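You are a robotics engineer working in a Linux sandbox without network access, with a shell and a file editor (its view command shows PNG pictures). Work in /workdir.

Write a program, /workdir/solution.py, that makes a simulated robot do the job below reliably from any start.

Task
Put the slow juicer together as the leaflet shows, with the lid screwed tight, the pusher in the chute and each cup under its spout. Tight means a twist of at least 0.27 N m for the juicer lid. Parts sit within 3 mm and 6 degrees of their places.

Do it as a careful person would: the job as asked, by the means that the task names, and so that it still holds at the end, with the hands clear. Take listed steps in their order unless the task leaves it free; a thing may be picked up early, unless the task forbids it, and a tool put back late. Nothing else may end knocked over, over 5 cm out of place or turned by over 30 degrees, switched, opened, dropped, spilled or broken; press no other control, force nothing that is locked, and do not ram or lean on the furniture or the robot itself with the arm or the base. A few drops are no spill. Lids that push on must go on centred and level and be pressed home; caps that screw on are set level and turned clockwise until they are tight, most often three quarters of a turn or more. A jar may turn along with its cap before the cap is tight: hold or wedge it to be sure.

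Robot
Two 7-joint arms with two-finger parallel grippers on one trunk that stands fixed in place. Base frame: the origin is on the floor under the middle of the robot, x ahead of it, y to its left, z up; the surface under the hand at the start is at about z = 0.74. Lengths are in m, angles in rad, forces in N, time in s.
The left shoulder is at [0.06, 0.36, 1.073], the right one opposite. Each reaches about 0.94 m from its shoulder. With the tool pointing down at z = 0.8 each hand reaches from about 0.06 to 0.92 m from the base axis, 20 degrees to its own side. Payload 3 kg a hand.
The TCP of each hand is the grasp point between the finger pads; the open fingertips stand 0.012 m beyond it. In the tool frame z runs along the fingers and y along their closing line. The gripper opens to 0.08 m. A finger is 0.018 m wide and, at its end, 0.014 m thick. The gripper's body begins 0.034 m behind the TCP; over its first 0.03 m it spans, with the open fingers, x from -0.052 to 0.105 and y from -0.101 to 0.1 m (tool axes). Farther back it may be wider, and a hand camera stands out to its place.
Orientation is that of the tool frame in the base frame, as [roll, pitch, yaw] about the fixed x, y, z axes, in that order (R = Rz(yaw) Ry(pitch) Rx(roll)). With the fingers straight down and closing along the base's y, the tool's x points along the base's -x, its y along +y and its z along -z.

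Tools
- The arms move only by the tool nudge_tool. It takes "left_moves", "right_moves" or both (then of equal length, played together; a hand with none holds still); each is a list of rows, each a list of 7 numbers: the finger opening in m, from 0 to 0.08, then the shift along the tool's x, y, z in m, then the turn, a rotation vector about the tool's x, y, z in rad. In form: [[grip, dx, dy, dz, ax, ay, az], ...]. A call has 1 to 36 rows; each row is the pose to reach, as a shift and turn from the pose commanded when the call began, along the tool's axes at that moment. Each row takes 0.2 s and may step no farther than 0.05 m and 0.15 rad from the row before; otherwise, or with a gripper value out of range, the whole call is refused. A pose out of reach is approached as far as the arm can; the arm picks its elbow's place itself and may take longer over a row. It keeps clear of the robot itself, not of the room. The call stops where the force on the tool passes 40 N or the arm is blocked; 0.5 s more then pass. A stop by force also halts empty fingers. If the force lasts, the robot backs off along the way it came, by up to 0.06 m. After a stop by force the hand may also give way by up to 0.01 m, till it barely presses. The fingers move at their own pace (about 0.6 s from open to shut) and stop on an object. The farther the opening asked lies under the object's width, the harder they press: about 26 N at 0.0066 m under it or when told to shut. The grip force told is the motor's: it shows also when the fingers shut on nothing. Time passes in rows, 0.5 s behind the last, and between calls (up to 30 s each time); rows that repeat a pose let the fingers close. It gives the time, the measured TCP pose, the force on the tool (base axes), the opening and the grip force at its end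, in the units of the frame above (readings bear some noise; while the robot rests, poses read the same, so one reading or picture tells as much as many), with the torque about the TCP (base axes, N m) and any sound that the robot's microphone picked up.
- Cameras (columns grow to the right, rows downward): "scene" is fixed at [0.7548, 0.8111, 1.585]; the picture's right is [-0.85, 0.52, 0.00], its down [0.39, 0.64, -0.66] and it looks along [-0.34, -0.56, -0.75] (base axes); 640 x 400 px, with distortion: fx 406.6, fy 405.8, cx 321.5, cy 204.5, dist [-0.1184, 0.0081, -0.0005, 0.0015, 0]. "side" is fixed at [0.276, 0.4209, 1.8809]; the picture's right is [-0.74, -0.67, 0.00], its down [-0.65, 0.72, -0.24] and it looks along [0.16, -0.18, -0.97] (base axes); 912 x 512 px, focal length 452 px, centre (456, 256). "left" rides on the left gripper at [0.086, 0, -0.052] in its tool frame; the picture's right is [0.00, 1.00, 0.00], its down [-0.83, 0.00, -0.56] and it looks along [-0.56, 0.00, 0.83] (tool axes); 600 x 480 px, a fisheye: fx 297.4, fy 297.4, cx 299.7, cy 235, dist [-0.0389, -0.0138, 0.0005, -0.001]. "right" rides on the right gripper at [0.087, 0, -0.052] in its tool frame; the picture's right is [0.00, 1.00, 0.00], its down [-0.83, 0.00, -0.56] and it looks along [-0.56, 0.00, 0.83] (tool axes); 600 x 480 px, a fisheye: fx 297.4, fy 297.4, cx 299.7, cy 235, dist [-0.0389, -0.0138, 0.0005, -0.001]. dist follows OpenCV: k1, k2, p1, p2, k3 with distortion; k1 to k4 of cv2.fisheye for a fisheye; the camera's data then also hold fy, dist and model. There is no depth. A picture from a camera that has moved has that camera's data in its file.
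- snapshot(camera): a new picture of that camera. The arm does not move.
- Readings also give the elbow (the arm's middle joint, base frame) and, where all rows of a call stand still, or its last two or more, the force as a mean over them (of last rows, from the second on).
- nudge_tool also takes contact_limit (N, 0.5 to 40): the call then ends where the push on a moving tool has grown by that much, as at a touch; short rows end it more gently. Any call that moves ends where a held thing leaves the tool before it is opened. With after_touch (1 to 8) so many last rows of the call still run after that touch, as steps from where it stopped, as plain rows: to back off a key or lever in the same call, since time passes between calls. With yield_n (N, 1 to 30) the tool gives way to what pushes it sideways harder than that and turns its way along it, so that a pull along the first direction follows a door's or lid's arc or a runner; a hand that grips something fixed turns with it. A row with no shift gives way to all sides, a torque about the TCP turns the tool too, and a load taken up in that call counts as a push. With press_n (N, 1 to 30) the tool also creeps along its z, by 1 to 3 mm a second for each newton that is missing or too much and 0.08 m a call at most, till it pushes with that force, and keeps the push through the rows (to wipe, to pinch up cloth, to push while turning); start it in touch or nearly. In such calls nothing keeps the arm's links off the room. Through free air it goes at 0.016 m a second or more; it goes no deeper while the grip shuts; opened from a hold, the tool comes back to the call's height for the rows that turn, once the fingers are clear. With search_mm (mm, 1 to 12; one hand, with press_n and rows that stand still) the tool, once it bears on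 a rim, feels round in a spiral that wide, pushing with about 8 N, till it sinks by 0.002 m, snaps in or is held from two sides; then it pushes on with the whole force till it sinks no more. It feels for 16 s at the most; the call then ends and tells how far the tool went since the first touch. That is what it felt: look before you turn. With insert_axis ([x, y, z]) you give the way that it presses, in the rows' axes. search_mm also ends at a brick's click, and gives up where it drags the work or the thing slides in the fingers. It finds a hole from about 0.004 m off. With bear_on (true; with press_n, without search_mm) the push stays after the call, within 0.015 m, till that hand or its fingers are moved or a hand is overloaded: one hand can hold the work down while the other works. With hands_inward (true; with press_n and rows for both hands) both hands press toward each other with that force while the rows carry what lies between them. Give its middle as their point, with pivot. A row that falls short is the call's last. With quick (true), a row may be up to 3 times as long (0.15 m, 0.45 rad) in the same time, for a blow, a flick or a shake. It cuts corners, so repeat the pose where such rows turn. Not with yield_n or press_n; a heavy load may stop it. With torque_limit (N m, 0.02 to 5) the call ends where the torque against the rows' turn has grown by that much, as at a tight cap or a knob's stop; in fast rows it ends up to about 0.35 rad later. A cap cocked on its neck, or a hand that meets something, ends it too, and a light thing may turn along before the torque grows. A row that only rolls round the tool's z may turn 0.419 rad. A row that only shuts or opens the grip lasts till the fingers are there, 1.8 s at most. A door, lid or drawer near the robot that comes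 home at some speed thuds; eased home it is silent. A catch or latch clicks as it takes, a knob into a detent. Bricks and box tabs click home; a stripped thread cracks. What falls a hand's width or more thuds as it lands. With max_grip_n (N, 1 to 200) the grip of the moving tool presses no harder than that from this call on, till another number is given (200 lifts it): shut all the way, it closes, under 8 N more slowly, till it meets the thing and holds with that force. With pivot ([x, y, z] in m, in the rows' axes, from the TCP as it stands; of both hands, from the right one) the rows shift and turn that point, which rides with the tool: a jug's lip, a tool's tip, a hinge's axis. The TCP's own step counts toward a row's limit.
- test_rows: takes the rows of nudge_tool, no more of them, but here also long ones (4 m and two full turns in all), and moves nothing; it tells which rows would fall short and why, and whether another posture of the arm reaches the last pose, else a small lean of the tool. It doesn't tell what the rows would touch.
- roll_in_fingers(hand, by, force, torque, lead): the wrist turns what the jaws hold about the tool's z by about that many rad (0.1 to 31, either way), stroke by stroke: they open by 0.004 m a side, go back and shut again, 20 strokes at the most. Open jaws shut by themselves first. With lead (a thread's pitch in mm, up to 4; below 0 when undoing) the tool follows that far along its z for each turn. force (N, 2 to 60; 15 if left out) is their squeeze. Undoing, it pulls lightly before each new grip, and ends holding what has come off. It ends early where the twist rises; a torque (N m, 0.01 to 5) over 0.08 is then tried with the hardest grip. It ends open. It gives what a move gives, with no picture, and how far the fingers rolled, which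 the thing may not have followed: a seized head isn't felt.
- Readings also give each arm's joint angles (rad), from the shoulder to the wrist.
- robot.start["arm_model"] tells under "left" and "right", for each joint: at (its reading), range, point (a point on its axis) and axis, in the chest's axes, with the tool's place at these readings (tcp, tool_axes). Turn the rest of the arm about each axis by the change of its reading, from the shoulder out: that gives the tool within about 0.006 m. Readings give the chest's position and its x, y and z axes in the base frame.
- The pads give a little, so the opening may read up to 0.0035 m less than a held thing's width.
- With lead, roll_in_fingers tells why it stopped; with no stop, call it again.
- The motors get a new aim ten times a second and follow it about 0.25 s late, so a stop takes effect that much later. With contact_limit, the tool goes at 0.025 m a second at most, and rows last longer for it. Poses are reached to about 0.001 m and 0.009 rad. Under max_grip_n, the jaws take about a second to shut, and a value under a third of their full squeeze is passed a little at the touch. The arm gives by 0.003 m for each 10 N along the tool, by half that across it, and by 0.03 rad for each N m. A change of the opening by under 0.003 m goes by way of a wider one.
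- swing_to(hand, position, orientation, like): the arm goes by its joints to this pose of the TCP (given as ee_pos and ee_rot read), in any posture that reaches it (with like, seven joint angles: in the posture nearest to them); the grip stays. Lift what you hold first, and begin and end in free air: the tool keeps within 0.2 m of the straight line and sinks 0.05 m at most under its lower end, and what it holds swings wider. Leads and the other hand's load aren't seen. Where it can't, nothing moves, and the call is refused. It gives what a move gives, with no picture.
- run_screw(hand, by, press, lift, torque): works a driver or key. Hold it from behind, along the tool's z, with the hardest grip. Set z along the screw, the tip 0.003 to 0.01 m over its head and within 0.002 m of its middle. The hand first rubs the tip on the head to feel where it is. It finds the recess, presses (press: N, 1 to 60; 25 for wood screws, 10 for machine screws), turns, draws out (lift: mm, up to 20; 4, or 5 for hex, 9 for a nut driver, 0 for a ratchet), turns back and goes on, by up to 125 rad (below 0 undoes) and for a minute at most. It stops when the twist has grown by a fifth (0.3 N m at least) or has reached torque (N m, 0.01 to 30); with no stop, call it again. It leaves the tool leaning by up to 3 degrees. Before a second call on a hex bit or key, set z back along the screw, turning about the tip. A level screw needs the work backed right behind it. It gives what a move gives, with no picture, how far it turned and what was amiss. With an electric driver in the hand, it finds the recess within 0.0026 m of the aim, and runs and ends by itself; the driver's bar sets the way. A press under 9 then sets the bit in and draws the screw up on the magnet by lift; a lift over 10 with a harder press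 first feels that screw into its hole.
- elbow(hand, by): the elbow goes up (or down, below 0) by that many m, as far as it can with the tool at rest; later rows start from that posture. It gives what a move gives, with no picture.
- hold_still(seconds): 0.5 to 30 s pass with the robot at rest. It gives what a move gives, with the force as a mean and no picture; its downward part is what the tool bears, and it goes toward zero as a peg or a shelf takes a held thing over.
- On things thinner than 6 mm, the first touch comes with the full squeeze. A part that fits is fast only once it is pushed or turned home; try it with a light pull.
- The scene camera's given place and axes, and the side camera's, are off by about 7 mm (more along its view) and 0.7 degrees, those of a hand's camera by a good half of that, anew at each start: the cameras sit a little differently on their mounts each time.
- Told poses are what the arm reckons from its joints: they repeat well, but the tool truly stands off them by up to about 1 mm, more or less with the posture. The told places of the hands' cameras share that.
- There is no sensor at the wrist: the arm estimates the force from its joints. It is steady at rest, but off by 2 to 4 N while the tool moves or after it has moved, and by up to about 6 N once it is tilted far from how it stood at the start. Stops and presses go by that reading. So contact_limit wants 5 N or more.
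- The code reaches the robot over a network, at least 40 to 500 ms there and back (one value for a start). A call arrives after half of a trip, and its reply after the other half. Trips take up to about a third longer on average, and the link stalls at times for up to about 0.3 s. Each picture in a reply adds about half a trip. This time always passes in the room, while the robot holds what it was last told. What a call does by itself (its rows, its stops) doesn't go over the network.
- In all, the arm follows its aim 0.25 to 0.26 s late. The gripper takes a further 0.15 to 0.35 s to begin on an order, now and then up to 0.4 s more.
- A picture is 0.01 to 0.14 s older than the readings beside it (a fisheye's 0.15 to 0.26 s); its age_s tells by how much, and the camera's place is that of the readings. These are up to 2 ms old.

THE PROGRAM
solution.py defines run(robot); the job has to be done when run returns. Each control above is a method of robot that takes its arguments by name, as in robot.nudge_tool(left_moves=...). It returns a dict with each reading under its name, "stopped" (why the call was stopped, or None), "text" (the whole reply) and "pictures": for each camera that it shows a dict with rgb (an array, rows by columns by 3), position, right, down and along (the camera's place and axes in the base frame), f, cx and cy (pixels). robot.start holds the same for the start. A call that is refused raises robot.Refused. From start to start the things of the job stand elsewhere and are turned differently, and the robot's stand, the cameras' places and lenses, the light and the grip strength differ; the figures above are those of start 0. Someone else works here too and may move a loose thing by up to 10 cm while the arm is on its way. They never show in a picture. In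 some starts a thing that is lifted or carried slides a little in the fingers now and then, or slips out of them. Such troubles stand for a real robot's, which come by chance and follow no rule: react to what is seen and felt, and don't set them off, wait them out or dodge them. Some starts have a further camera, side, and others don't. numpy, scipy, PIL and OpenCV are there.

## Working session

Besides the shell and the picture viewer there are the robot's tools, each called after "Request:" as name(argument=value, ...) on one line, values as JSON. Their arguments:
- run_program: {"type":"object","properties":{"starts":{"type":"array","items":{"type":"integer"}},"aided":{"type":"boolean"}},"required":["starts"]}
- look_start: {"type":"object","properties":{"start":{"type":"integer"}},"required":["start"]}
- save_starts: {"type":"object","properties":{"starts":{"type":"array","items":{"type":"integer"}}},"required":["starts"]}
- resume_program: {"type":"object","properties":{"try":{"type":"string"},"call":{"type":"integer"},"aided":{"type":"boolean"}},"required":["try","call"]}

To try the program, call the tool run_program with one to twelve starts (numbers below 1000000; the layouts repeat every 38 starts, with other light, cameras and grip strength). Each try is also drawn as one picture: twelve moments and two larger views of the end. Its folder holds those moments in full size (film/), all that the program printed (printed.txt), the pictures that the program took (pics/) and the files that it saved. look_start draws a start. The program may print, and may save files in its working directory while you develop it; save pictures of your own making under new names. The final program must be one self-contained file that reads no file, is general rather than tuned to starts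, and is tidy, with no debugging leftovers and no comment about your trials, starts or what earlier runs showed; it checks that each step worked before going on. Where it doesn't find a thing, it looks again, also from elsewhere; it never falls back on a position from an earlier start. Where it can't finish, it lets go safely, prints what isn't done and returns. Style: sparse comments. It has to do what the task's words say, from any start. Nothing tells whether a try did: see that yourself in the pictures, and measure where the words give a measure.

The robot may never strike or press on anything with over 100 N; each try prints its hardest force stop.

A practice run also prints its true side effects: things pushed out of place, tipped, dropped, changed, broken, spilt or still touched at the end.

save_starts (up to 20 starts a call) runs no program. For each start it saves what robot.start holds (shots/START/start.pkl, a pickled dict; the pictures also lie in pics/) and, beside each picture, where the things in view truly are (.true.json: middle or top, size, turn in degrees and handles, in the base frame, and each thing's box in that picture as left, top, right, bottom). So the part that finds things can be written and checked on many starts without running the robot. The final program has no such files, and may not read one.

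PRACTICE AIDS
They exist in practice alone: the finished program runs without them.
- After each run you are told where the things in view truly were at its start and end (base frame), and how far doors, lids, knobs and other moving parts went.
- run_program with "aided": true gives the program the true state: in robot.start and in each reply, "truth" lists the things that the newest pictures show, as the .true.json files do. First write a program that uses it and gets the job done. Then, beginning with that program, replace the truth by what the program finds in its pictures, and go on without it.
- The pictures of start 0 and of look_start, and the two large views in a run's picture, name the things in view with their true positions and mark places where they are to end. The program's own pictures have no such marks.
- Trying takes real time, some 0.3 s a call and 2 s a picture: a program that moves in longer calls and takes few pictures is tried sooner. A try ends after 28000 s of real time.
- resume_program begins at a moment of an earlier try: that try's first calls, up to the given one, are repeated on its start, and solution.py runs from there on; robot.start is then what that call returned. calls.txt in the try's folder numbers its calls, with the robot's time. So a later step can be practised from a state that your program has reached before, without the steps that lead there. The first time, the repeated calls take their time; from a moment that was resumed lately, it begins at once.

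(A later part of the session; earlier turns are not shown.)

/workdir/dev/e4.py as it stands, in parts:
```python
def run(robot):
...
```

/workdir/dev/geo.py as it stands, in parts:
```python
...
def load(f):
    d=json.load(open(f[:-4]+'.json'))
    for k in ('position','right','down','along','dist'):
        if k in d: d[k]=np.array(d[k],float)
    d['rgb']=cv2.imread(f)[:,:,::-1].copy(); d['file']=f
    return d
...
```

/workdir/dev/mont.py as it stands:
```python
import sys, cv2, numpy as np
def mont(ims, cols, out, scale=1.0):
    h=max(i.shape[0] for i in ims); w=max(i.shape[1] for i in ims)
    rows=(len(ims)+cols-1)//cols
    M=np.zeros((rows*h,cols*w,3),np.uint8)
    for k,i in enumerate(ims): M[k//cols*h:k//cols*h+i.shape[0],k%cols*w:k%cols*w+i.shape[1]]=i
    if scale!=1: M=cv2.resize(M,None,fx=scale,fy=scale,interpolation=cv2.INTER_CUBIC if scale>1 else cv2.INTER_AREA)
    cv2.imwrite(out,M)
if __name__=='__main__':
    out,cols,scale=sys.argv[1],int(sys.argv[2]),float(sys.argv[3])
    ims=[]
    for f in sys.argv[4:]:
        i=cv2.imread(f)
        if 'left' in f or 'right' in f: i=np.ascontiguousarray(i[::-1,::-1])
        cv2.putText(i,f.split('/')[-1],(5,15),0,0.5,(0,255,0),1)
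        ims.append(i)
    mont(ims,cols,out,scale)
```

```bash
cd /workdir; cat dev/shape1.py; cat dev/e5.py dev/e6.py; python3 -c "
import pickle
s=pickle.load(open('shots/0/start.pkl','rb'))
print({k:(v if k not in('pictures','text') else None) for k,v in s.items()})
print({k:{a:b for a,b in v.items() if a!='rgb'} for k,v in s['pictures'].items()})
"; ls shots/0 shots/0/pics; cat shots/0/pics/*scene*.true.json | head -80
```

```text
import sys; sys.path.insert(0,'dev')
from fit0 import *; from s1 import P,G; from mont import mont
# name: (clear, z0, list of closed polygons with (r,z) given as numbers or parameter names, params)
M={
'bowl':(1,0.751,[[('h',0),('R',0),('R',52),('r',52),('r','f'),('h','f')]],dict(h=7.5,R=50,r=47.5,f=3)),
'jcup':(1,0.74,[[(0,0),('Rb',0),('R',78),('r',78),('rb','f'),(0,'f')]],dict(R=28,r=25.5,Rb=27,rb=24.5,f=3)),
'cage':(0,0.751,[[('r','a'),('R','a'),('R',62),('r',62)],[('rb',0),('Rb',0),('Rb','b'),('rb','b')]],dict(R=46,r=42,Rb=46,rb=42,a=52,b=5)),
'sieve':(0,0.751,[[(18,0),('Rb',0),('R2','a'),('R','a'),('R',76),('r',76),('r','a'),(27,3),(18,3)]],dict(R=40.5,r=37.5,Rb=31,R2=39.5,a=62)),
'seal':(0,0.751,[[('r',0),('R',0),('R',10),('r',10)]],dict(R=16,r=7.5)),
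'lid':(1,0.751,[[('r','g'),('R','g'),('R','a'),('r2','a'),('C','b'),('C',106),('c',106),('c','b2'),('r3','a2')]],dict(g=1,R=54.5,r=51,a=30,r2=50,C=23,c=20,b=54,b2=52,r3=50,a2=27)),
'pusher':(0,0.74,[[(0,0),('B0',0),('B',3),('B','a'),('R','a'),('R','b'),('k','b2'),('K','c'),('K2',68),(0,68)]],dict(B0=17,B=18.5,a=40,R=24,b=44,b2=46,k=11,K=13,c=65,K2=11)),
'auger':(0,0.74,[[(0,0),('B',0),('R','a'),('R2','b'),('S','c'),('S','d'),('S2',84),(0,84)]],dict(B=23,R=28,a=52,R2=24,b=59,S=9,c=63,d=82,S2=7)),
'base':(0,0.74,[[(0,6),('B',6),('B2',50),('T','a'),('T','b'),('t','b'),('t','a'),(6.3,'a'),(6.3,133),(4,137),(0,137)],[('cr','p'),('cR','p'),('cR','q'),('cr','q')]],dict(B=62,B2=60,T=56,t=52,a=106,b=114,p=6,q=9,cr=30,cR=31.5,cy=93,px=64,py=128)),
}
names=list(M); off={}; x0=[0]*12; pr=([0.004]*3+[0.007]*3)*2; lab={}
for n in names:
    off[n]=len(x0); x0+=[0,0,0]; pr+=[0.0004,0.0004,0.0002]
    for k,v in M[n][3].items(): lab[n,k]=len(x0); x0.append(v/1000); pr.append(0.002)
x0=np.array(x0,float); pr=np.array(pr)
x0[:6]=np.array([ 0.2,-1.99,-3.93,-9.74,4.08,1.47])/1000
V=[];K=[]
for n in names:
    for i in G[n][1]: V.append(P[i]);K.append(n)
def polys(x,n): return [np.array([[x[lab[n,v]] if isinstance(v,str) else v/1000 for v in p] for p in poly]) for poly in M[n][2]]
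def solid(ps):
    im=np.zeros((1500,700),np.uint8)
    for p in ps: cv2.fillPoly(im,[np.round(p*1e4).astype(np.int32)],1)
    return cv2.erode(im,np.ones((7,7),np.uint8))
def fun(x,i,sel):
    n=K[i]; e=0 if 'left' in V[i]['file'] else 6
    c=corrected(V[i],x[e:e+6]); o=np.array([*G[n][0][:2],M[n][1]])+x[off[n]:off[n]+3]; ps=polys(x,n); A=np.vstack(ps); C=c['position']-o
    def pts(S):
        a,b,t,ph,ci,sh=S.T; a=a.astype(int); b=b.astype(int)
        def f(t,ph):
            q=A[a]*(1-t[:,None])+A[b]*t[:,None]
            return np.stack([q[:,0]*np.cos(ph),q[:,0]*np.sin(ph)+(sh*x[lab['base','cy']]),q[:,1]],1)
        return f(t,ph),f(t+0.01*(1-ci),ph+0.01*ci)
    def plate():
        px,py,pz=[x[lab['base',k]] for k in ('px','py','p')]; s=np.linspace(-0.95,0.95,25)[:,None]; Q=[];T=[]
        for sg in (-1,1):
            Q+=[[sg*px,0,pz]+s*[0,py,0],[0,sg*py,pz]+s*[px,0,0]]; T+=[0*s+[0,1e-3,0],0*s+[1e-3,0,0]]
        return np.vstack(Q),np.vstack(Q)+np.vstack(T)
    def both(S):
        Q,T=pts(S)
        if n=='base': q,t=plate(); Q,T=np.vstack([Q,q]),np.vstack([T,t])
        return Q,T
    if sel is None:
        S=[];k0=0
        for j,p in enumerate(ps):
            for k in range(len(p)):
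                k2=(k+1)%len(p)
                for sh in ((-1,1) if n=='base' and j==1 else (0,)):
                    if p[k,0]>0 and not (n=='base' and j==0 and k==2): S+=[(k0+k,k0+k,0,ph,1,sh) for ph in np.linspace(0,2*np.pi,int(p[k,0]*1500)+8,endpoint=False)]
                d=p[k2]-p[k]; nr,nz=d[1],-d[0]
                if abs(nr)>1e-4 and p[k,0]>0:
                    cs=(nr*p[k,0]+nz*(p[k,1]-C[2]))/(nr*np.hypot(*C[:2]))
                    if abs(cs)<0.98:
                        m=int(np.linalg.norm(d)/0.003)
                        S+=[(k0+k,k0+k2,(t+0.5)/m,np.arctan2(C[1],C[0])+sg*np.arccos(cs),0,0) for t in range(m) for sg in (-1,1)]
            k0+=len(p)
        S=np.array(S); Q,_=both(S); vis=np.ones(len(Q),bool)
        if not M[n][0]:
            so=solid(ps[:1] if n=='base' else ps); d=C-Q; d/=np.linalg.norm(d,axis=1)[:,None]
            R=Q[:,None]+d[:,None]*np.arange(0.0005,0.16,0.0007)[None,:,None]
            r=np.minimum(np.hypot(R[...,0],R[...,1])*1e4,699).astype(int); z=np.clip(R[...,2]*1e4,0,1499).astype(int)
            vis=~so[z,r].any(1)
        sel=(S,vis)
    Q,T=both(sel[0]); Q,T=Q[sel[1]],T[sel[1]]
    return project(c,Q+o),project(c,T+o),sel,list(range(e,e+6))+list(range(off[n],off[n]+3+len(M[n][3])))
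def show(x,idx,out,cols=4):
    ims=[]
    for i in idx:
        n=K[i]; e=0 if 'left' in V[i]['file'] else 6; uv=fun(x,i,None)[0]; lo=uv.min(0)-8; k=470/(uv.max(0)+8-lo).max()
        im=cv2.warpAffine(V[i]['rgb'],np.array([[k,0,-k*lo[0]],[0,k,-k*lo[1]]]),(470,470),flags=cv2.INTER_CUBIC); im=(255*(im/255.)**0.7).astype(np.uint8)[:,:,::-1].copy()
        for u in (uv-lo)*k: cv2.circle(im,(int(round(u[0])),int(round(u[1]))),1,(0,255,0),-1)
        ims.append(im[::-1,::-1])
    mont(ims,cols,out)
if __name__=='__main__':
    x=generic_fit(x0,pr,fun,V,(6,5,4,4,3,3,2.5,2,2,1.5,1.5,1.5,1,1,1),verbose=False)
    print(np.round(x[:12]*1000,2))
    for n in names: print(n,np.round(x[off[n]:off[n]+3]*1000,1),{k:round(float(x[lab[n,k]])*1000,1) for k in M[n][3]})
    pickle.dump(x,open('dev/shape1.pkl','wb'))
    ix=lambda n,j:K.index(n)+j
    show(x,[ix('bowl',0),ix('jcup',2),ix('cage',2),ix('sieve',2),ix('lid',0),ix('lid',1),ix('lid',3),ix('pusher',2),ix('auger',2),ix('base',0),ix('base',2),ix('base',5)],'v/a.png')
def run(robot):
    setup(robot, [0.565, 0.05, 0.74]); R.grip = 0.0
    log(R, 'start')
    R.move(R.p + [-0.0027, 0, -0.025]); log(R, 'a'); truth(R, 'shaft seal')
    for k in range(13):
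        R.move(R.p - [0, 0, 0.003], hold=1); log(R, 'dn')
        if R.force[2] > 25: break
    truth(R, 'shaft seal')
    letgo(R, 'shaft seal', 0.04)
    park(R)
    q = fetch(L, 'wiper cage', [0.464, 0.434, 0.751], 0.064, -0.044, 0.03, 0.0, -0.3, [0, 0, 0.109], 0.16)
    L.move(q - [0, 0, 0.003], step=0.004, contact_limit=8); log(L, 'down'); letgo(L, 'wiper cage', 0.02)
    q = fetch(L, 'sieve basket', [0.401, 0.282, 0.751], 0.076, -0.039, 0.03, 0.0, -0.3, [0, 0, 0.109], 0.175)
    L.move(q - [0, 0, 0.003], step=0.004, contact_limit=8); log(L, 'down'); letgo(L, 'sieve basket', 0.02)
    park(L)
    q = fetch(R, 'auger', [0.414, -0.163, 0.751], 0.080, 0, 0.04, 0.0, 0.3, [0, 0, 0.112], 0.19)
    R.move(q + [0, 0, 0.035]); truth(R, 'auger'); truth(R, 'shaft seal')
    R.move(q - [0, 0, 0.003], step=0.004, contact_limit=8); log(R, 'down'); truth(R, 'auger')
    for k in range(8):
        R.move(R=rotv([0, 0, 0.15]) @ R.R, turn=0.04, press_n=6); R.sync(); log(R, 'turn')
    truth(R, 'auger')
def run(robot):
    setup(robot, [0.565, 0.05, 0.74]); R.grip = 0.0
    letgo(R, 'auger', 0.04)
    q = fetch(R, 'juicer lid', [0.569, -0.203, 0.751], 0.096, 0, 0.08, 0.0, 3.0, [0, 0, 0.14], 0.21)
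    R.move(q + [0, 0, 0.03]); truth(R, 'juicer lid')
    R.move(q - [0, 0, 0.01], step=0.004, contact_limit=8); log(R, 'down'); truth(R, 'juicer lid')
    for k in range(40):
        R.move(R=rotv([0, 0, -0.2]) @ R.R, turn=0.05, press_n=5, hold=2); R.sync(); log(R, 'turn')
        if k % 6 == 5: truth(R, 'juicer lid')
        if R.torque[2] > 1.6: break
        if k == 20:
            R.move(grip=0.08, hold=2); R.move(R=rotv([0, 0, 2.0]) @ R.R); R.move(R=rotv([0, 0, 2.0]) @ R.R); R.move(grip=0, hold=2); log(R, 'regrip')
    truth(R, 'juicer lid'); truth(R, 'juicer bowl')
    letgo(R, 'juicer lid', 0.08)
{'stopped': None, 'text': None, 'clock': 0.0, 'left_ee_pos': [0.5055, 0.3925, 1.1628], 'left_ee_rot': [3.141, 0.0, -3.142], 'left_ft_force': [0.0, 0.0, 0.0], 'left_ft_torque': [0.0, 0.0, 0.0], 'left_gripper_width': 0.08, 'left_finger_force': 0.1, 'left_joint angles': [-0.012, -0.358, -0.052, 2.21, -0.019, 1.288, -0.056], 'left_elbow': [0.0271, 0.3641, 1.3979], 'right_ee_pos': [0.5584, -0.057, 1.1223], 'right_ee_rot': [3.141, 0.0, -3.142], 'right_ft_force': [0.0, 0.0, 0.0], 'right_ft_torque': [0.0, 0.0, 0.0], 'right_gripper_width': 0.08, 'right_finger_force': 0.1, 'right_joint angles': [0.476, 0.075, 0.072, 1.841, -0.007, 1.225, 0.55], 'right_elbow': [0.151, -0.306, 1.3822], 'chest position': [0.0001, -0.0, 1.0731], 'chest axes': [[1.0, 0.0004, 0.0], [-0.0004, 1.0, 0.0], [0.0, 0.0, 1.0]], 'pictures': None, 'arm_model': {'left': {'at': [-0.01204, -0.35709, -0.05288, 2.21028, -0.01868, 1.2884, -0.05603], 'range': [[-2.86234, 2.86234], [-1.72788, 1.72788], [-2.86234, 2.86234], [0.10472, 3.03687], [-2.86234, 2.86234], [-0.57596, 3.12414], [-3.64774, 2.07694]], 'point': [[0.06, 0.36, 0.0], [0.06, 0.36, 0.0], [-0.0504, 0.3587, 0.2961], [0.0267, 0.364, 0.3249], [0.4178, 0.3875, 0.2969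], [0.4178, 0.3875, 0.2969], [0.5056, 0.3924, 0.1899]], 'axis': [[0.0, 0.0, -1.0], [-0.012, 0.9999, 0.0], [0.3495, 0.0042, -0.9369], [-0.0614, 0.9979, -0.0185], [-0.9588, -0.0538, 0.279], [-0.0562, 0.9984, -0.0006], [0.0004, 0.0006, 1.0]], 'slides': [False, False, False, False, False, False, False], 'tcp': [0.5055, 0.3923, 0.0899], 'tool_axes': [[-1.0, -0.0003, 0.0004], [-0.0003, 1.0, -0.0006], [-0.0004, -0.0006, -1.0]]}, 'right': {'at': [0.47717, 0.07522, 0.07121, 1.84167, -0.00611, 1.2247, 0.5503], 'range': [[-2.86234, 2.86234], [-1.72788, 1.72788], [-2.86234, 2.86234], [0.10472, 3.03687], [-2.86234, 2.86234], [-0.57596, 3.12414], [-3.64774, 2.07694]], 'point': [[0.06, -0.36, 0.0], [0.06, -0.36, 0.0], [0.0811, -0.3491, 0.3151], [0.1513, -0.3062, 0.3089], [0.4833, -0.1031, 0.2563], [0.4833, -0.1031, 0.2563], [0.5584, -0.0571, 0.1493]], 'axis': [[0.0, 0.0, 1.0], [-0.4593, 0.8883, 0.0], [0.0668, 0.0345, 0.9972], [-0.5211, 0.8535, 0.0053], [0.8019, 0.4918, -0.3391], [-0.5229, 0.8524, -0.0004], [0.0003, -0.0003, -1.0]], 'slides': [False, False, False, False, False, False, False], 'tcp': [0.5584, -0.0571, 0.0493], 'tool_axes': [[-1.0, 0.0001, -0.0003], [0.0001, 1.0, -0.0003], [0.0003, -0.0003, -1.0]]}}}
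{'scene': {'position': array([0.7548, 0.8111, 1.585 ]), 'right': array([-0.8533,  0.5214,  0.    ]), 'down': array([ 0.3916,  0.6409, -0.6602]), 'along': array([-0.3442, -0.5634, -0.7511]), 'f': 406.6, 'cx': 321.5, 'cy': 204.5, 'fy': 405.8, 'dist': array([-0.1184,  0.0081, -0.0005,  0.0015,  0.    ]), 'model': 'radial', 'age_s': 0.086}, 'right': {'position': array([ 0.4706, -0.0566,  1.1741]), 'right': array([5.e-04, 1.e+00, 4.e-04]), 'down': array([ 8.268e-01, -6.000e-04,  5.624e-01]), 'along': array([ 5.624e-01,  1.000e-04, -8.268e-01]), 'f': 297.4, 'cx': 299.7, 'cy': 235.0, 'fy': 297.4, 'dist': array([-0.0389, -0.0138,  0.0005, -0.001 ]), 'model': 'fisheye', 'age_s': 0.154}, 'left': {'position': array([0.418 , 0.3922, 1.2149]), 'right': array([ 1.e-04,  1.e+00, -0.e+00]), 'down': array([ 8.274e-01, -1.000e-04,  5.617e-01]), 'along': array([ 5.617e-01, -1.000e-04, -8.274e-01]), 'f': 297.4, 'cx': 299.7, 'cy': 235.0, 'fy': 297.4, 'dist': array([-0.0389, -0.0138,  0.0005, -0.001 ]), 'model': 'fisheye', 'age_s': 0.222}, 'side': {'position': array([0.276 , 0.4209, 1.8809]), 'right': array([-0.7431, -0.6692,  0.    ]), 'down': array([-0.6502,  0.722 , -0.2366]), 'along': array([ 0.1583, -0.1758, -0.9716]), 'f': 452.4, 'cx': 456.0, 'cy': 256.0, 'age_s': 0.086}}
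shots/0:
pics
start.pkl

shots/0/pics:
000_left.json
000_left.png
000_left.true.json
000_right.json
000_right.png
000_right.true.json
000_scene.json
000_scene.png
000_scene.true.json
000_side.json
000_side.png
000_side.true.json
{"time_s": 0.0, "things": [{"name": "juice cup", "centre": [0.412, 0.205, 0.779], "size": [0.056, 0.055, 0.078], "yaw": 163.0, "tilt": 0, "foot_top_z": [0.74, 0.818], "box": [299, 191, 322, 227]}, {"name": "pulp cup", "centre": [0.461, -0.335, 0.784], "size": [0.056, 0.055, 0.078], "yaw": 4.0, "tilt": 16, "foot_top_z": [0.738, 0.83], "box": [204, 95, 226, 124]}, {"name": "juicer bowl", "centre": [0.587, 0.519, 0.777], "size": [0.168, 0.1, 0.052], "yaw": -108.0, "tilt": 0, "foot_top_z": [0.751, 0.803], "box": [290, 308, 339, 387]}, {"name": "shaft seal", "centre": [0.597, -0.292, 0.756], "size": [0.032, 0.032, 0.01], "yaw": -62.0, "tilt": 0, "foot_top_z": [0.751, 0.761], "box": [177, 133, 188, 141]}, {"name": "wiper cage", "centre": [0.397, 0.506, 0.782], "size": [0.092, 0.092, 0.062], "yaw": -108.0, "tilt": 0, "foot_top_z": [0.751, 0.813], "box": [364, 268, 409, 319]}, {"name": "sieve basket", "centre": [0.401, 0.344, 0.789], "size": [0.081, 0.081, 0.076], "yaw": -49.0, "tilt": 0, "foot_top_z": [0.751, 0.827], "box": [327, 220, 362, 261]}, {"name": "auger", "centre": [0.689, -0.273, 0.782], "size": [0.06, 0.06, 0.084], "yaw": -69.0, "tilt": 0, "foot_top_z": [0.74, 0.824], "box": [144, 132, 166, 159]}, {"name": "pusher", "centre": [0.365, -0.332, 0.774], "size": [0.048, 0.048, 0.068], "yaw": -109.0, "tilt": 0, "foot_top_z": [0.74, 0.808], "box": [234, 94, 249, 116]}, {"name": "juicer lid", "centre": [0.544, -0.14, 0.804], "size": [0.109, 0.109, 0.106], "yaw": 81.0, "tilt": 0, "foot_top_z": [0.751, 0.857], "box": [195, 127, 233, 172]}, {"name": "slow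 juicer base", "centre": [0.565, 0.1, 0.808], "size": [0.256, 0.128, 0.137], "yaw": -90.0, "tilt": 0, "foot_top_z": [0.74, 0.877], "box": [202, 171, 285, 260]}, {"name": "juicer lid board", "centre": [0.519, -0.182, 0.745], "size": [0.26, 0.3, 0.011], "yaw": -93.0, "tilt": 0, "foot_top_z": [0.74, 0.751], "box": [163, 113, 279, 194]}, {"name": "juicer basket board", "centre": [0.518, 0.414, 0.745], "size": [0.26, 0.3, 0.011], "yaw": -97.0, "tilt": 0, "foot_top_z": [0.74, 0.751], "box": [238, 240, 404, 374]}, {"name": "bearing block", "centre": [0.845, 0.377, 1.419], "size": [0.028, 0.018, 0.017], "yaw": -90.0, "tilt": 0, "foot_top_z": [1.411, 1.428], "box": [-15, 43, 4, 76]}, {"name": "slow juicer leaflet", "centre": [0.83, 0.117, 0.873], "size": [0.42, 0.193, 0.265], "yaw": -95.0, "tilt": 0, "foot_top_z": [0.74, 1.005], "box": [76, 136, 209, 355]}]}
```

View /workdir/start0/pics/000_scene.png

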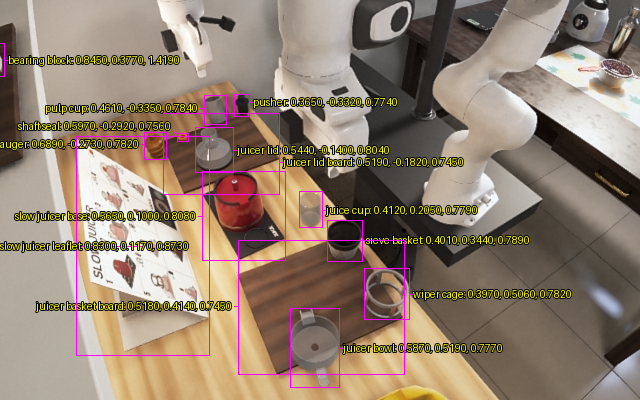

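```bash
cd /workdir; ls runs/004_start1/pics | grep png | tr '\n' ' '; cat dev/e4.py; python3 - <<'E'
import glob,subprocess
f=[x for x in sorted(glob.glob('runs/004_start1/pics/*.png')) if not x.split('/')[-1].startswith('000')]
L=[x for x in f if 'left' in x][:3]; R=[x for x in f if 'right' in x][:3]
subprocess.run(['python3','dev/mont.py','v/a.png','3','1.0']+L+R)
E
```

```text
000_left.png 000_right.png 000_scene.png 000_side.png 005_left.png 007_left.png 009_left.png 012_left.png 014_left.png 016_left.png 019_left.png 021_left.png 023_left.png 029_right.png 031_right.png 033_right.png 036_right.png 038_right.png 040_right.png 043_right.png 045_right.png 047_right.png 048_right.png def run(robot):
    L, R = Arm(robot, 'left'), Arm(robot, 'right')
    T = {t['name']: t for t in robot.start['truth']}
    b = np.array(T['slow juicer base']['centre']); b[2] = 0.74
    LOG = open('log.txt', 'w')
    def log(A, s):
        print(s, np.round((A.pos - b) * 1000, 1), 'F', A.force, 'T', A.torque, 'w', A.width, A.r[A.name + '_finger_force'], A.r['stopped'], file=LOG, flush=True)
        print('      |', ' '.join(l for l in A.r['text'].split('\n') if not l.startswith(('left', 'right', 'chest', 'clock'))), file=LOG, flush=True)
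    def truth(A, name):
        r = robot.snapshot(camera=A.name)
        for t in r['truth']:
            if t['name'] == name: print('   truth', name, np.round((np.array(t['centre']) - b) * 1000), t['yaw'], t['tilt'], np.round((np.array(t['foot_top_z']) - 0.74) * 1000), file=LOG, flush=True)
    def park(A): A.move([A.p[0], A.p[1], 1.05]); A.move([0.45, b[1] + (0.35 if A is L else -0.35), 1.05], down())
    def job(A, name, zg, off, opening, y0, y1, dest, zh, press=8):
        t = T[name]; c = np.array([*t['centre'][:2], t['foot_top_z'][0]])
        p = c + [0, 0, zg] + down(y0)[:, 1] * off
        A.move([p[0], p[1], 1.0], down(y0), grip=opening)
        A.move(p + [0, 0, 0.03]); A.move(p, step=0.01)
        log(A, name + ' at')
        A.move(grip=0.0, hold=2); log(A, 'shut')
        A.move(p + [0, 0, 0.02], step=0.01); A.move([p[0], p[1], zh + zg + 0.76]); log(A, 'lifted'); truth(A, name)
        q = b + dest + [0, 0, zg] + down(y1)[:, 1] * off
        A.move([q[0], q[1], zh + zg + 0.76], down(y1))
        A.move([q[0], q[1], max(zh + zg + 0.745, q[2] + 0.01)], hold=1); log(A, 'over'); truth(A, name)
        A.move(q - [0, 0, 0.004], step=0.004, contact_limit=press); log(A, 'down')
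        truth(A, name)
        if name == 'juicer lid': return
        A.move(grip=opening, hold=2); A.move(A.p + [0, 0, 0.06], step=0.015); truth(A, name)
        A.move([A.p[0], A.p[1], 1.05])
    park(L); park(R)
    job(R, 'pulp cup', 0.074, 0, 0.08, 0.8, 1.57, [0, -0.094, 0.006], 0.14)
    job(R, 'juice cup', 0.074, 0, 0.08, 0.3, -1.15, [0, 0.094, 0.006], 0.14)
    park(R)
    job(L, 'juicer bowl', 0.048, -0.0488, 0.03, np.radians(74 + 90) - 2 * np.pi + 1.57, 1.57 * 0 + 0.0 + 1.57 - 0.0, [0, 0, 0.106], 0.14) if False else None
    job(L, 'juicer bowl', 0.048, -0.0488, 0.03, np.radians(74 + 90) - 2.2, -2.2, [0, 0, 0.106], 0.14)
    park(L)
    job(R, 'shaft seal', 0.016, 0, 0.045, 0.0, 0.3, [0, 0, 0.109], 0.16, 15)
    park(R)
    job(L, 'wiper cage', 0.064, -0.044, 0.03, 0.0, -0.3, [0, 0, 0.109], 0.16)
    job(L, 'sieve basket', 0.076, -0.039, 0.03, 0.0, -0.3, [0, 0, 0.109], 0.175)
    park(L)
    job(R, 'auger', 0.080, 0, 0.04, 0.0, 0.3, [0, 0, 0.112], 0.19)
    job(R, 'juicer lid', 0.096, 0, 0.08, 0.0, 2.6, [0, 0, 0.14], 0.21)
```

View /workdir/v/a.png

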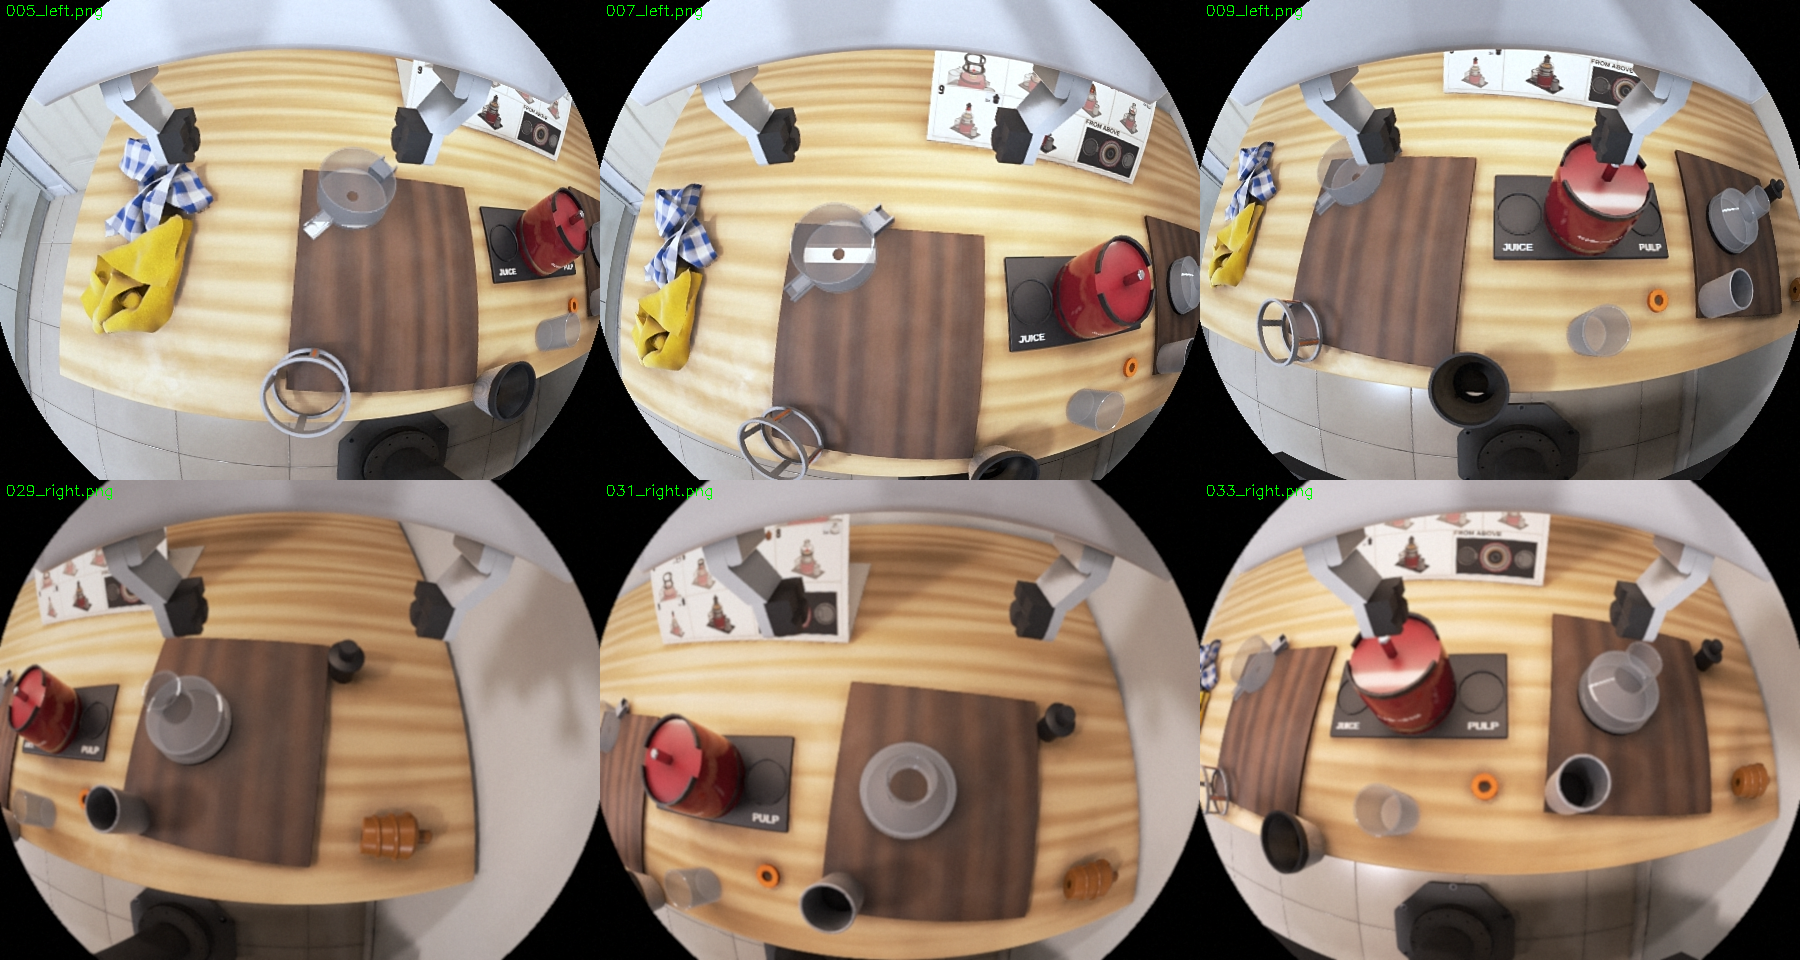

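```bash
cd /workdir; cat > dev/lay.py <<'E'
import json,glob,numpy as np,cv2,sys
sys.path.insert(0,'dev')
from mont import mont
def things(st):
    T={}
    for f in glob.glob(f'/workdir/shots/{st}/pics/*.true.json'):
        for t in json.load(open(f))['things']: T[t['name']]=t
    return T
if __name__=='__main__':
    ims=[]
    for st in range(20):
        T=things(st); im=np.full((250,450,3),255,np.uint8); b=T['slow juicer base']['centre']
        P=lambda x,y:(int(225-(y-b[1])*320),int(150-(x-b[0])*320))
        for n,t in T.items():
            c=t['centre']; s=t['size']; a=np.radians(t['yaw'])
            if c[2]>1.1: continue
            if any(k in n for k in('board','leaflet','base','cloth','towel')):
                R=np.array([[np.cos(a),-np.sin(a)],[np.sin(a),np.cos(a)]])
                q=[P(*(np.array(c[:2])+R@[u*s[0]/2,v*s[1]/2])) for u,v in((1,1),(1,-1),(-1,-1),(-1,1))]
                cv2.polylines(im,[np.array(q)],True,(120,120,120),1)
            else:
                col=(0,0,255) if t['tilt']>60 else (0,150,255) if t['tilt']>2 else (0,120,0)
                cv2.circle(im,P(*c[:2]),int(s[1]/2*320),col,1); lab={'juice cup':'j','pulp cup':'p','juicer bowl':'B','shaft seal':'o','wiper cage':'C','sieve basket':'S','auger':'A','pusher':'U','juicer lid':'L'}.get(n,n)
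                cv2.putText(im,lab,tuple(np.array(P(*c[:2]))+[-4,4]),0,0.4,col,1)
                if t['tilt']>60 or lab=='B': cv2.line(im,P(*c[:2]),P(c[0]+0.085*np.cos(a),c[1]+0.085*np.sin(a)),col,1)
        cv2.putText(im,f'{st} b={b[0]:.2f},{b[1]:.2f}',(3,12),0,0.45,(0,0,0),1); cv2.rectangle(im,(0,0),(449,249),(0,0,0),1)
        ims.append(im)
        l=T['slow juicer leaflet']; print(st,np.round(np.array(l['centre'][:2])-b[:2],3),l['yaw'],[ (np.round(np.array(t['centre'][:2])-b[:2],2).tolist(),t['yaw']) for n,t in sorted(T.items()) if 'board' in n])
    mont(ims,4,'v/a.png')
E
python3 dev/lay.py
```

```text
0 [0.265 0.017] -95.0 [([-0.05, 0.31], -97.0), ([-0.05, -0.28], -93.0)]Traceback (most recent call last):
  File "/workdir/dev/lay.py", line 28, in <module>
    l=T['slow juicer leaflet']; print(st,np.round(np.array(l['centre'][:2])-b[:2],3),l['yaw'],[ (np.round(np.array(t['centre'][:2])-b[:2],2).tolist(),t['yaw']) for n,t in sorted(T.items()) if 'board' in n])
      ~^^^^^^^^^^^^^^^^^^^^^^^
KeyError: 'slow juicer leaflet'
```

View /workdir/v/a.png

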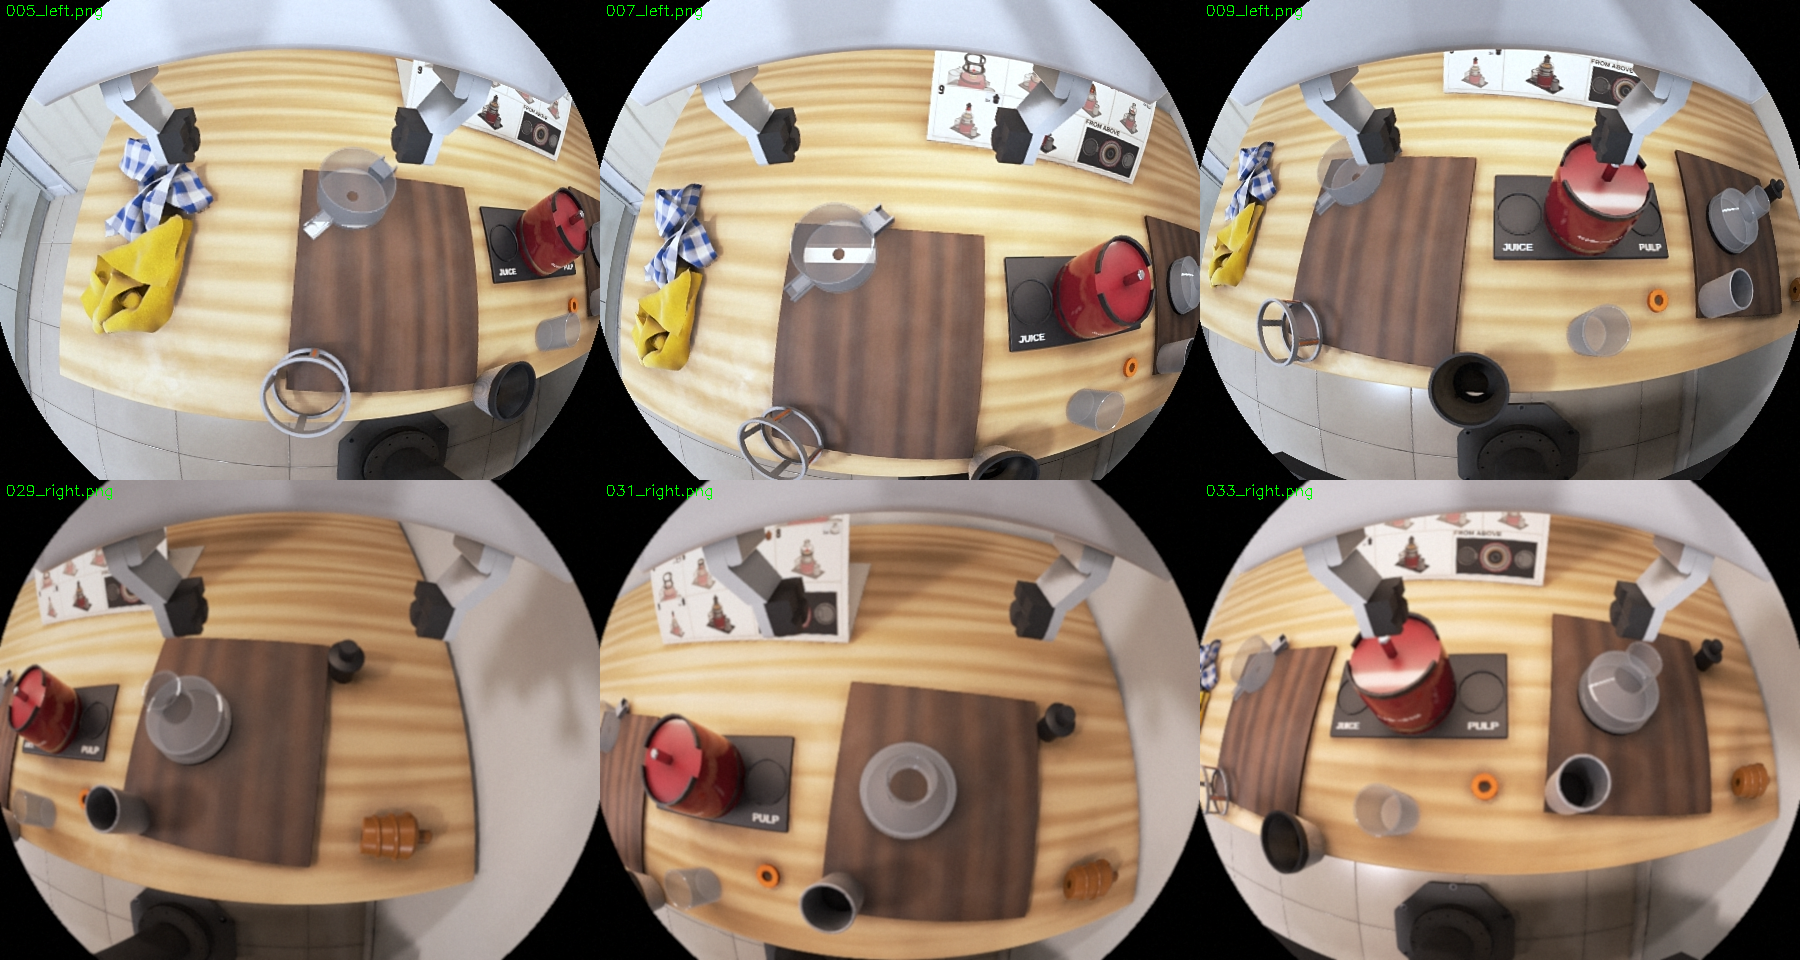

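```bash
cd /workdir; sed -i "s/l=T\['slow juicer leaflet'\];/l=([t for n,t in T.items() if 'leaflet' in n] or [dict(centre=[0,0],yaw=0)])[0];/" dev/lay.py; python3 dev/lay.py; python3 -c "
import sys; sys.path.insert(0,'dev')
from lay import things
print(sorted({n for s in range(20) for n in things(s)}))"
```

```text
0 [0.265 0.017] -95.0 [([-0.05, 0.31], -97.0), ([-0.05, -0.28], -93.0)]
1 [-0.615  0.05 ] 0 [([-0.05, 0.3], -94.0), ([-0.02, -0.31], -96.0)]
2 [0.267 0.026] -82.0 [([-0.06, 0.29], -91.0), ([-0.06, -0.31], -86.0)]
3 [-0.615 -0.05 ] 0 [([-0.03, 0.3], -88.0), ([-0.05, -0.32], -87.0)]
4 [-0.465  0.05 ] 0 [([-0.05, 0.3], -98.0), ([-0.03, -0.29], -91.0)]
5 [0.295 0.03 ] -78.0 [([-0.04, 0.31], -96.0), ([-0.03, -0.29], -90.0)]
6 [-0.665 -0.05 ] 0 [([-0.0, 0.3], -96.0), ([-0.03, -0.28], -90.0)]
7 [0.318 0.022] -97.0 [([-0.04, 0.3], -99.0), ([0.0, -0.29], -89.0)]
8 [ 0.303 -0.015] -82.0 [([-0.02, 0.3], -79.0), ([-0.01, -0.32], -97.0)]
9 [ 0.305 -0.013] -82.0 [([-0.04, 0.32], -93.0), ([0.0, -0.3], -84.0)]
10 [-0.465  0.   ] 0 [([-0.03, -0.29], -90.0)]
11 [-0.565  0.   ] 0 [([0.0, 0.33], -85.0), ([-0.02, -0.29], -90.0)]
12 [-0.565 -0.05 ] 0 [([-0.04, 0.28], -87.0), ([-0.02, -0.29], -90.0)]
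13 [ 0.32  -0.002] -92.0 [([-0.01, 0.3], -92.0), ([-0.03, -0.33], -94.0)]
14 [-0.665  0.05 ] 0 [([-0.02, 0.29], -86.0), ([-0.01, -0.3], -86.0)]
15 [-0.615 -0.1  ] 0 [([-0.0, 0.31], -85.0), ([-0.04, -0.28], -87.0)]
16 [0.269 0.037] -89.0 [([-0.06, -0.29], -93.0)]
17 [ 0.312 -0.038] -88.0 [([0.0, 0.32], -95.0), ([-0.01, -0.28], -89.0)]
18 [-0.565  0.05 ] 0 [([-0.01, 0.3], -83.0), ([-0.02, -0.29], -90.0)]
19 [ 0.323 -0.017] -90.0 [([-0.01, -0.33], -98.0)]
['auger', 'bearing block', 'crank', 'juice cup', 'juicer basket board', 'juicer bowl', 'juicer lid', 'juicer lid board', 'mash pan', 'pulp cup', 'pusher', 'shaft seal', 'sieve basket', 'slow juicer base', 'slow juicer leaflet', 'thumb nut', 'wiper cage']
```

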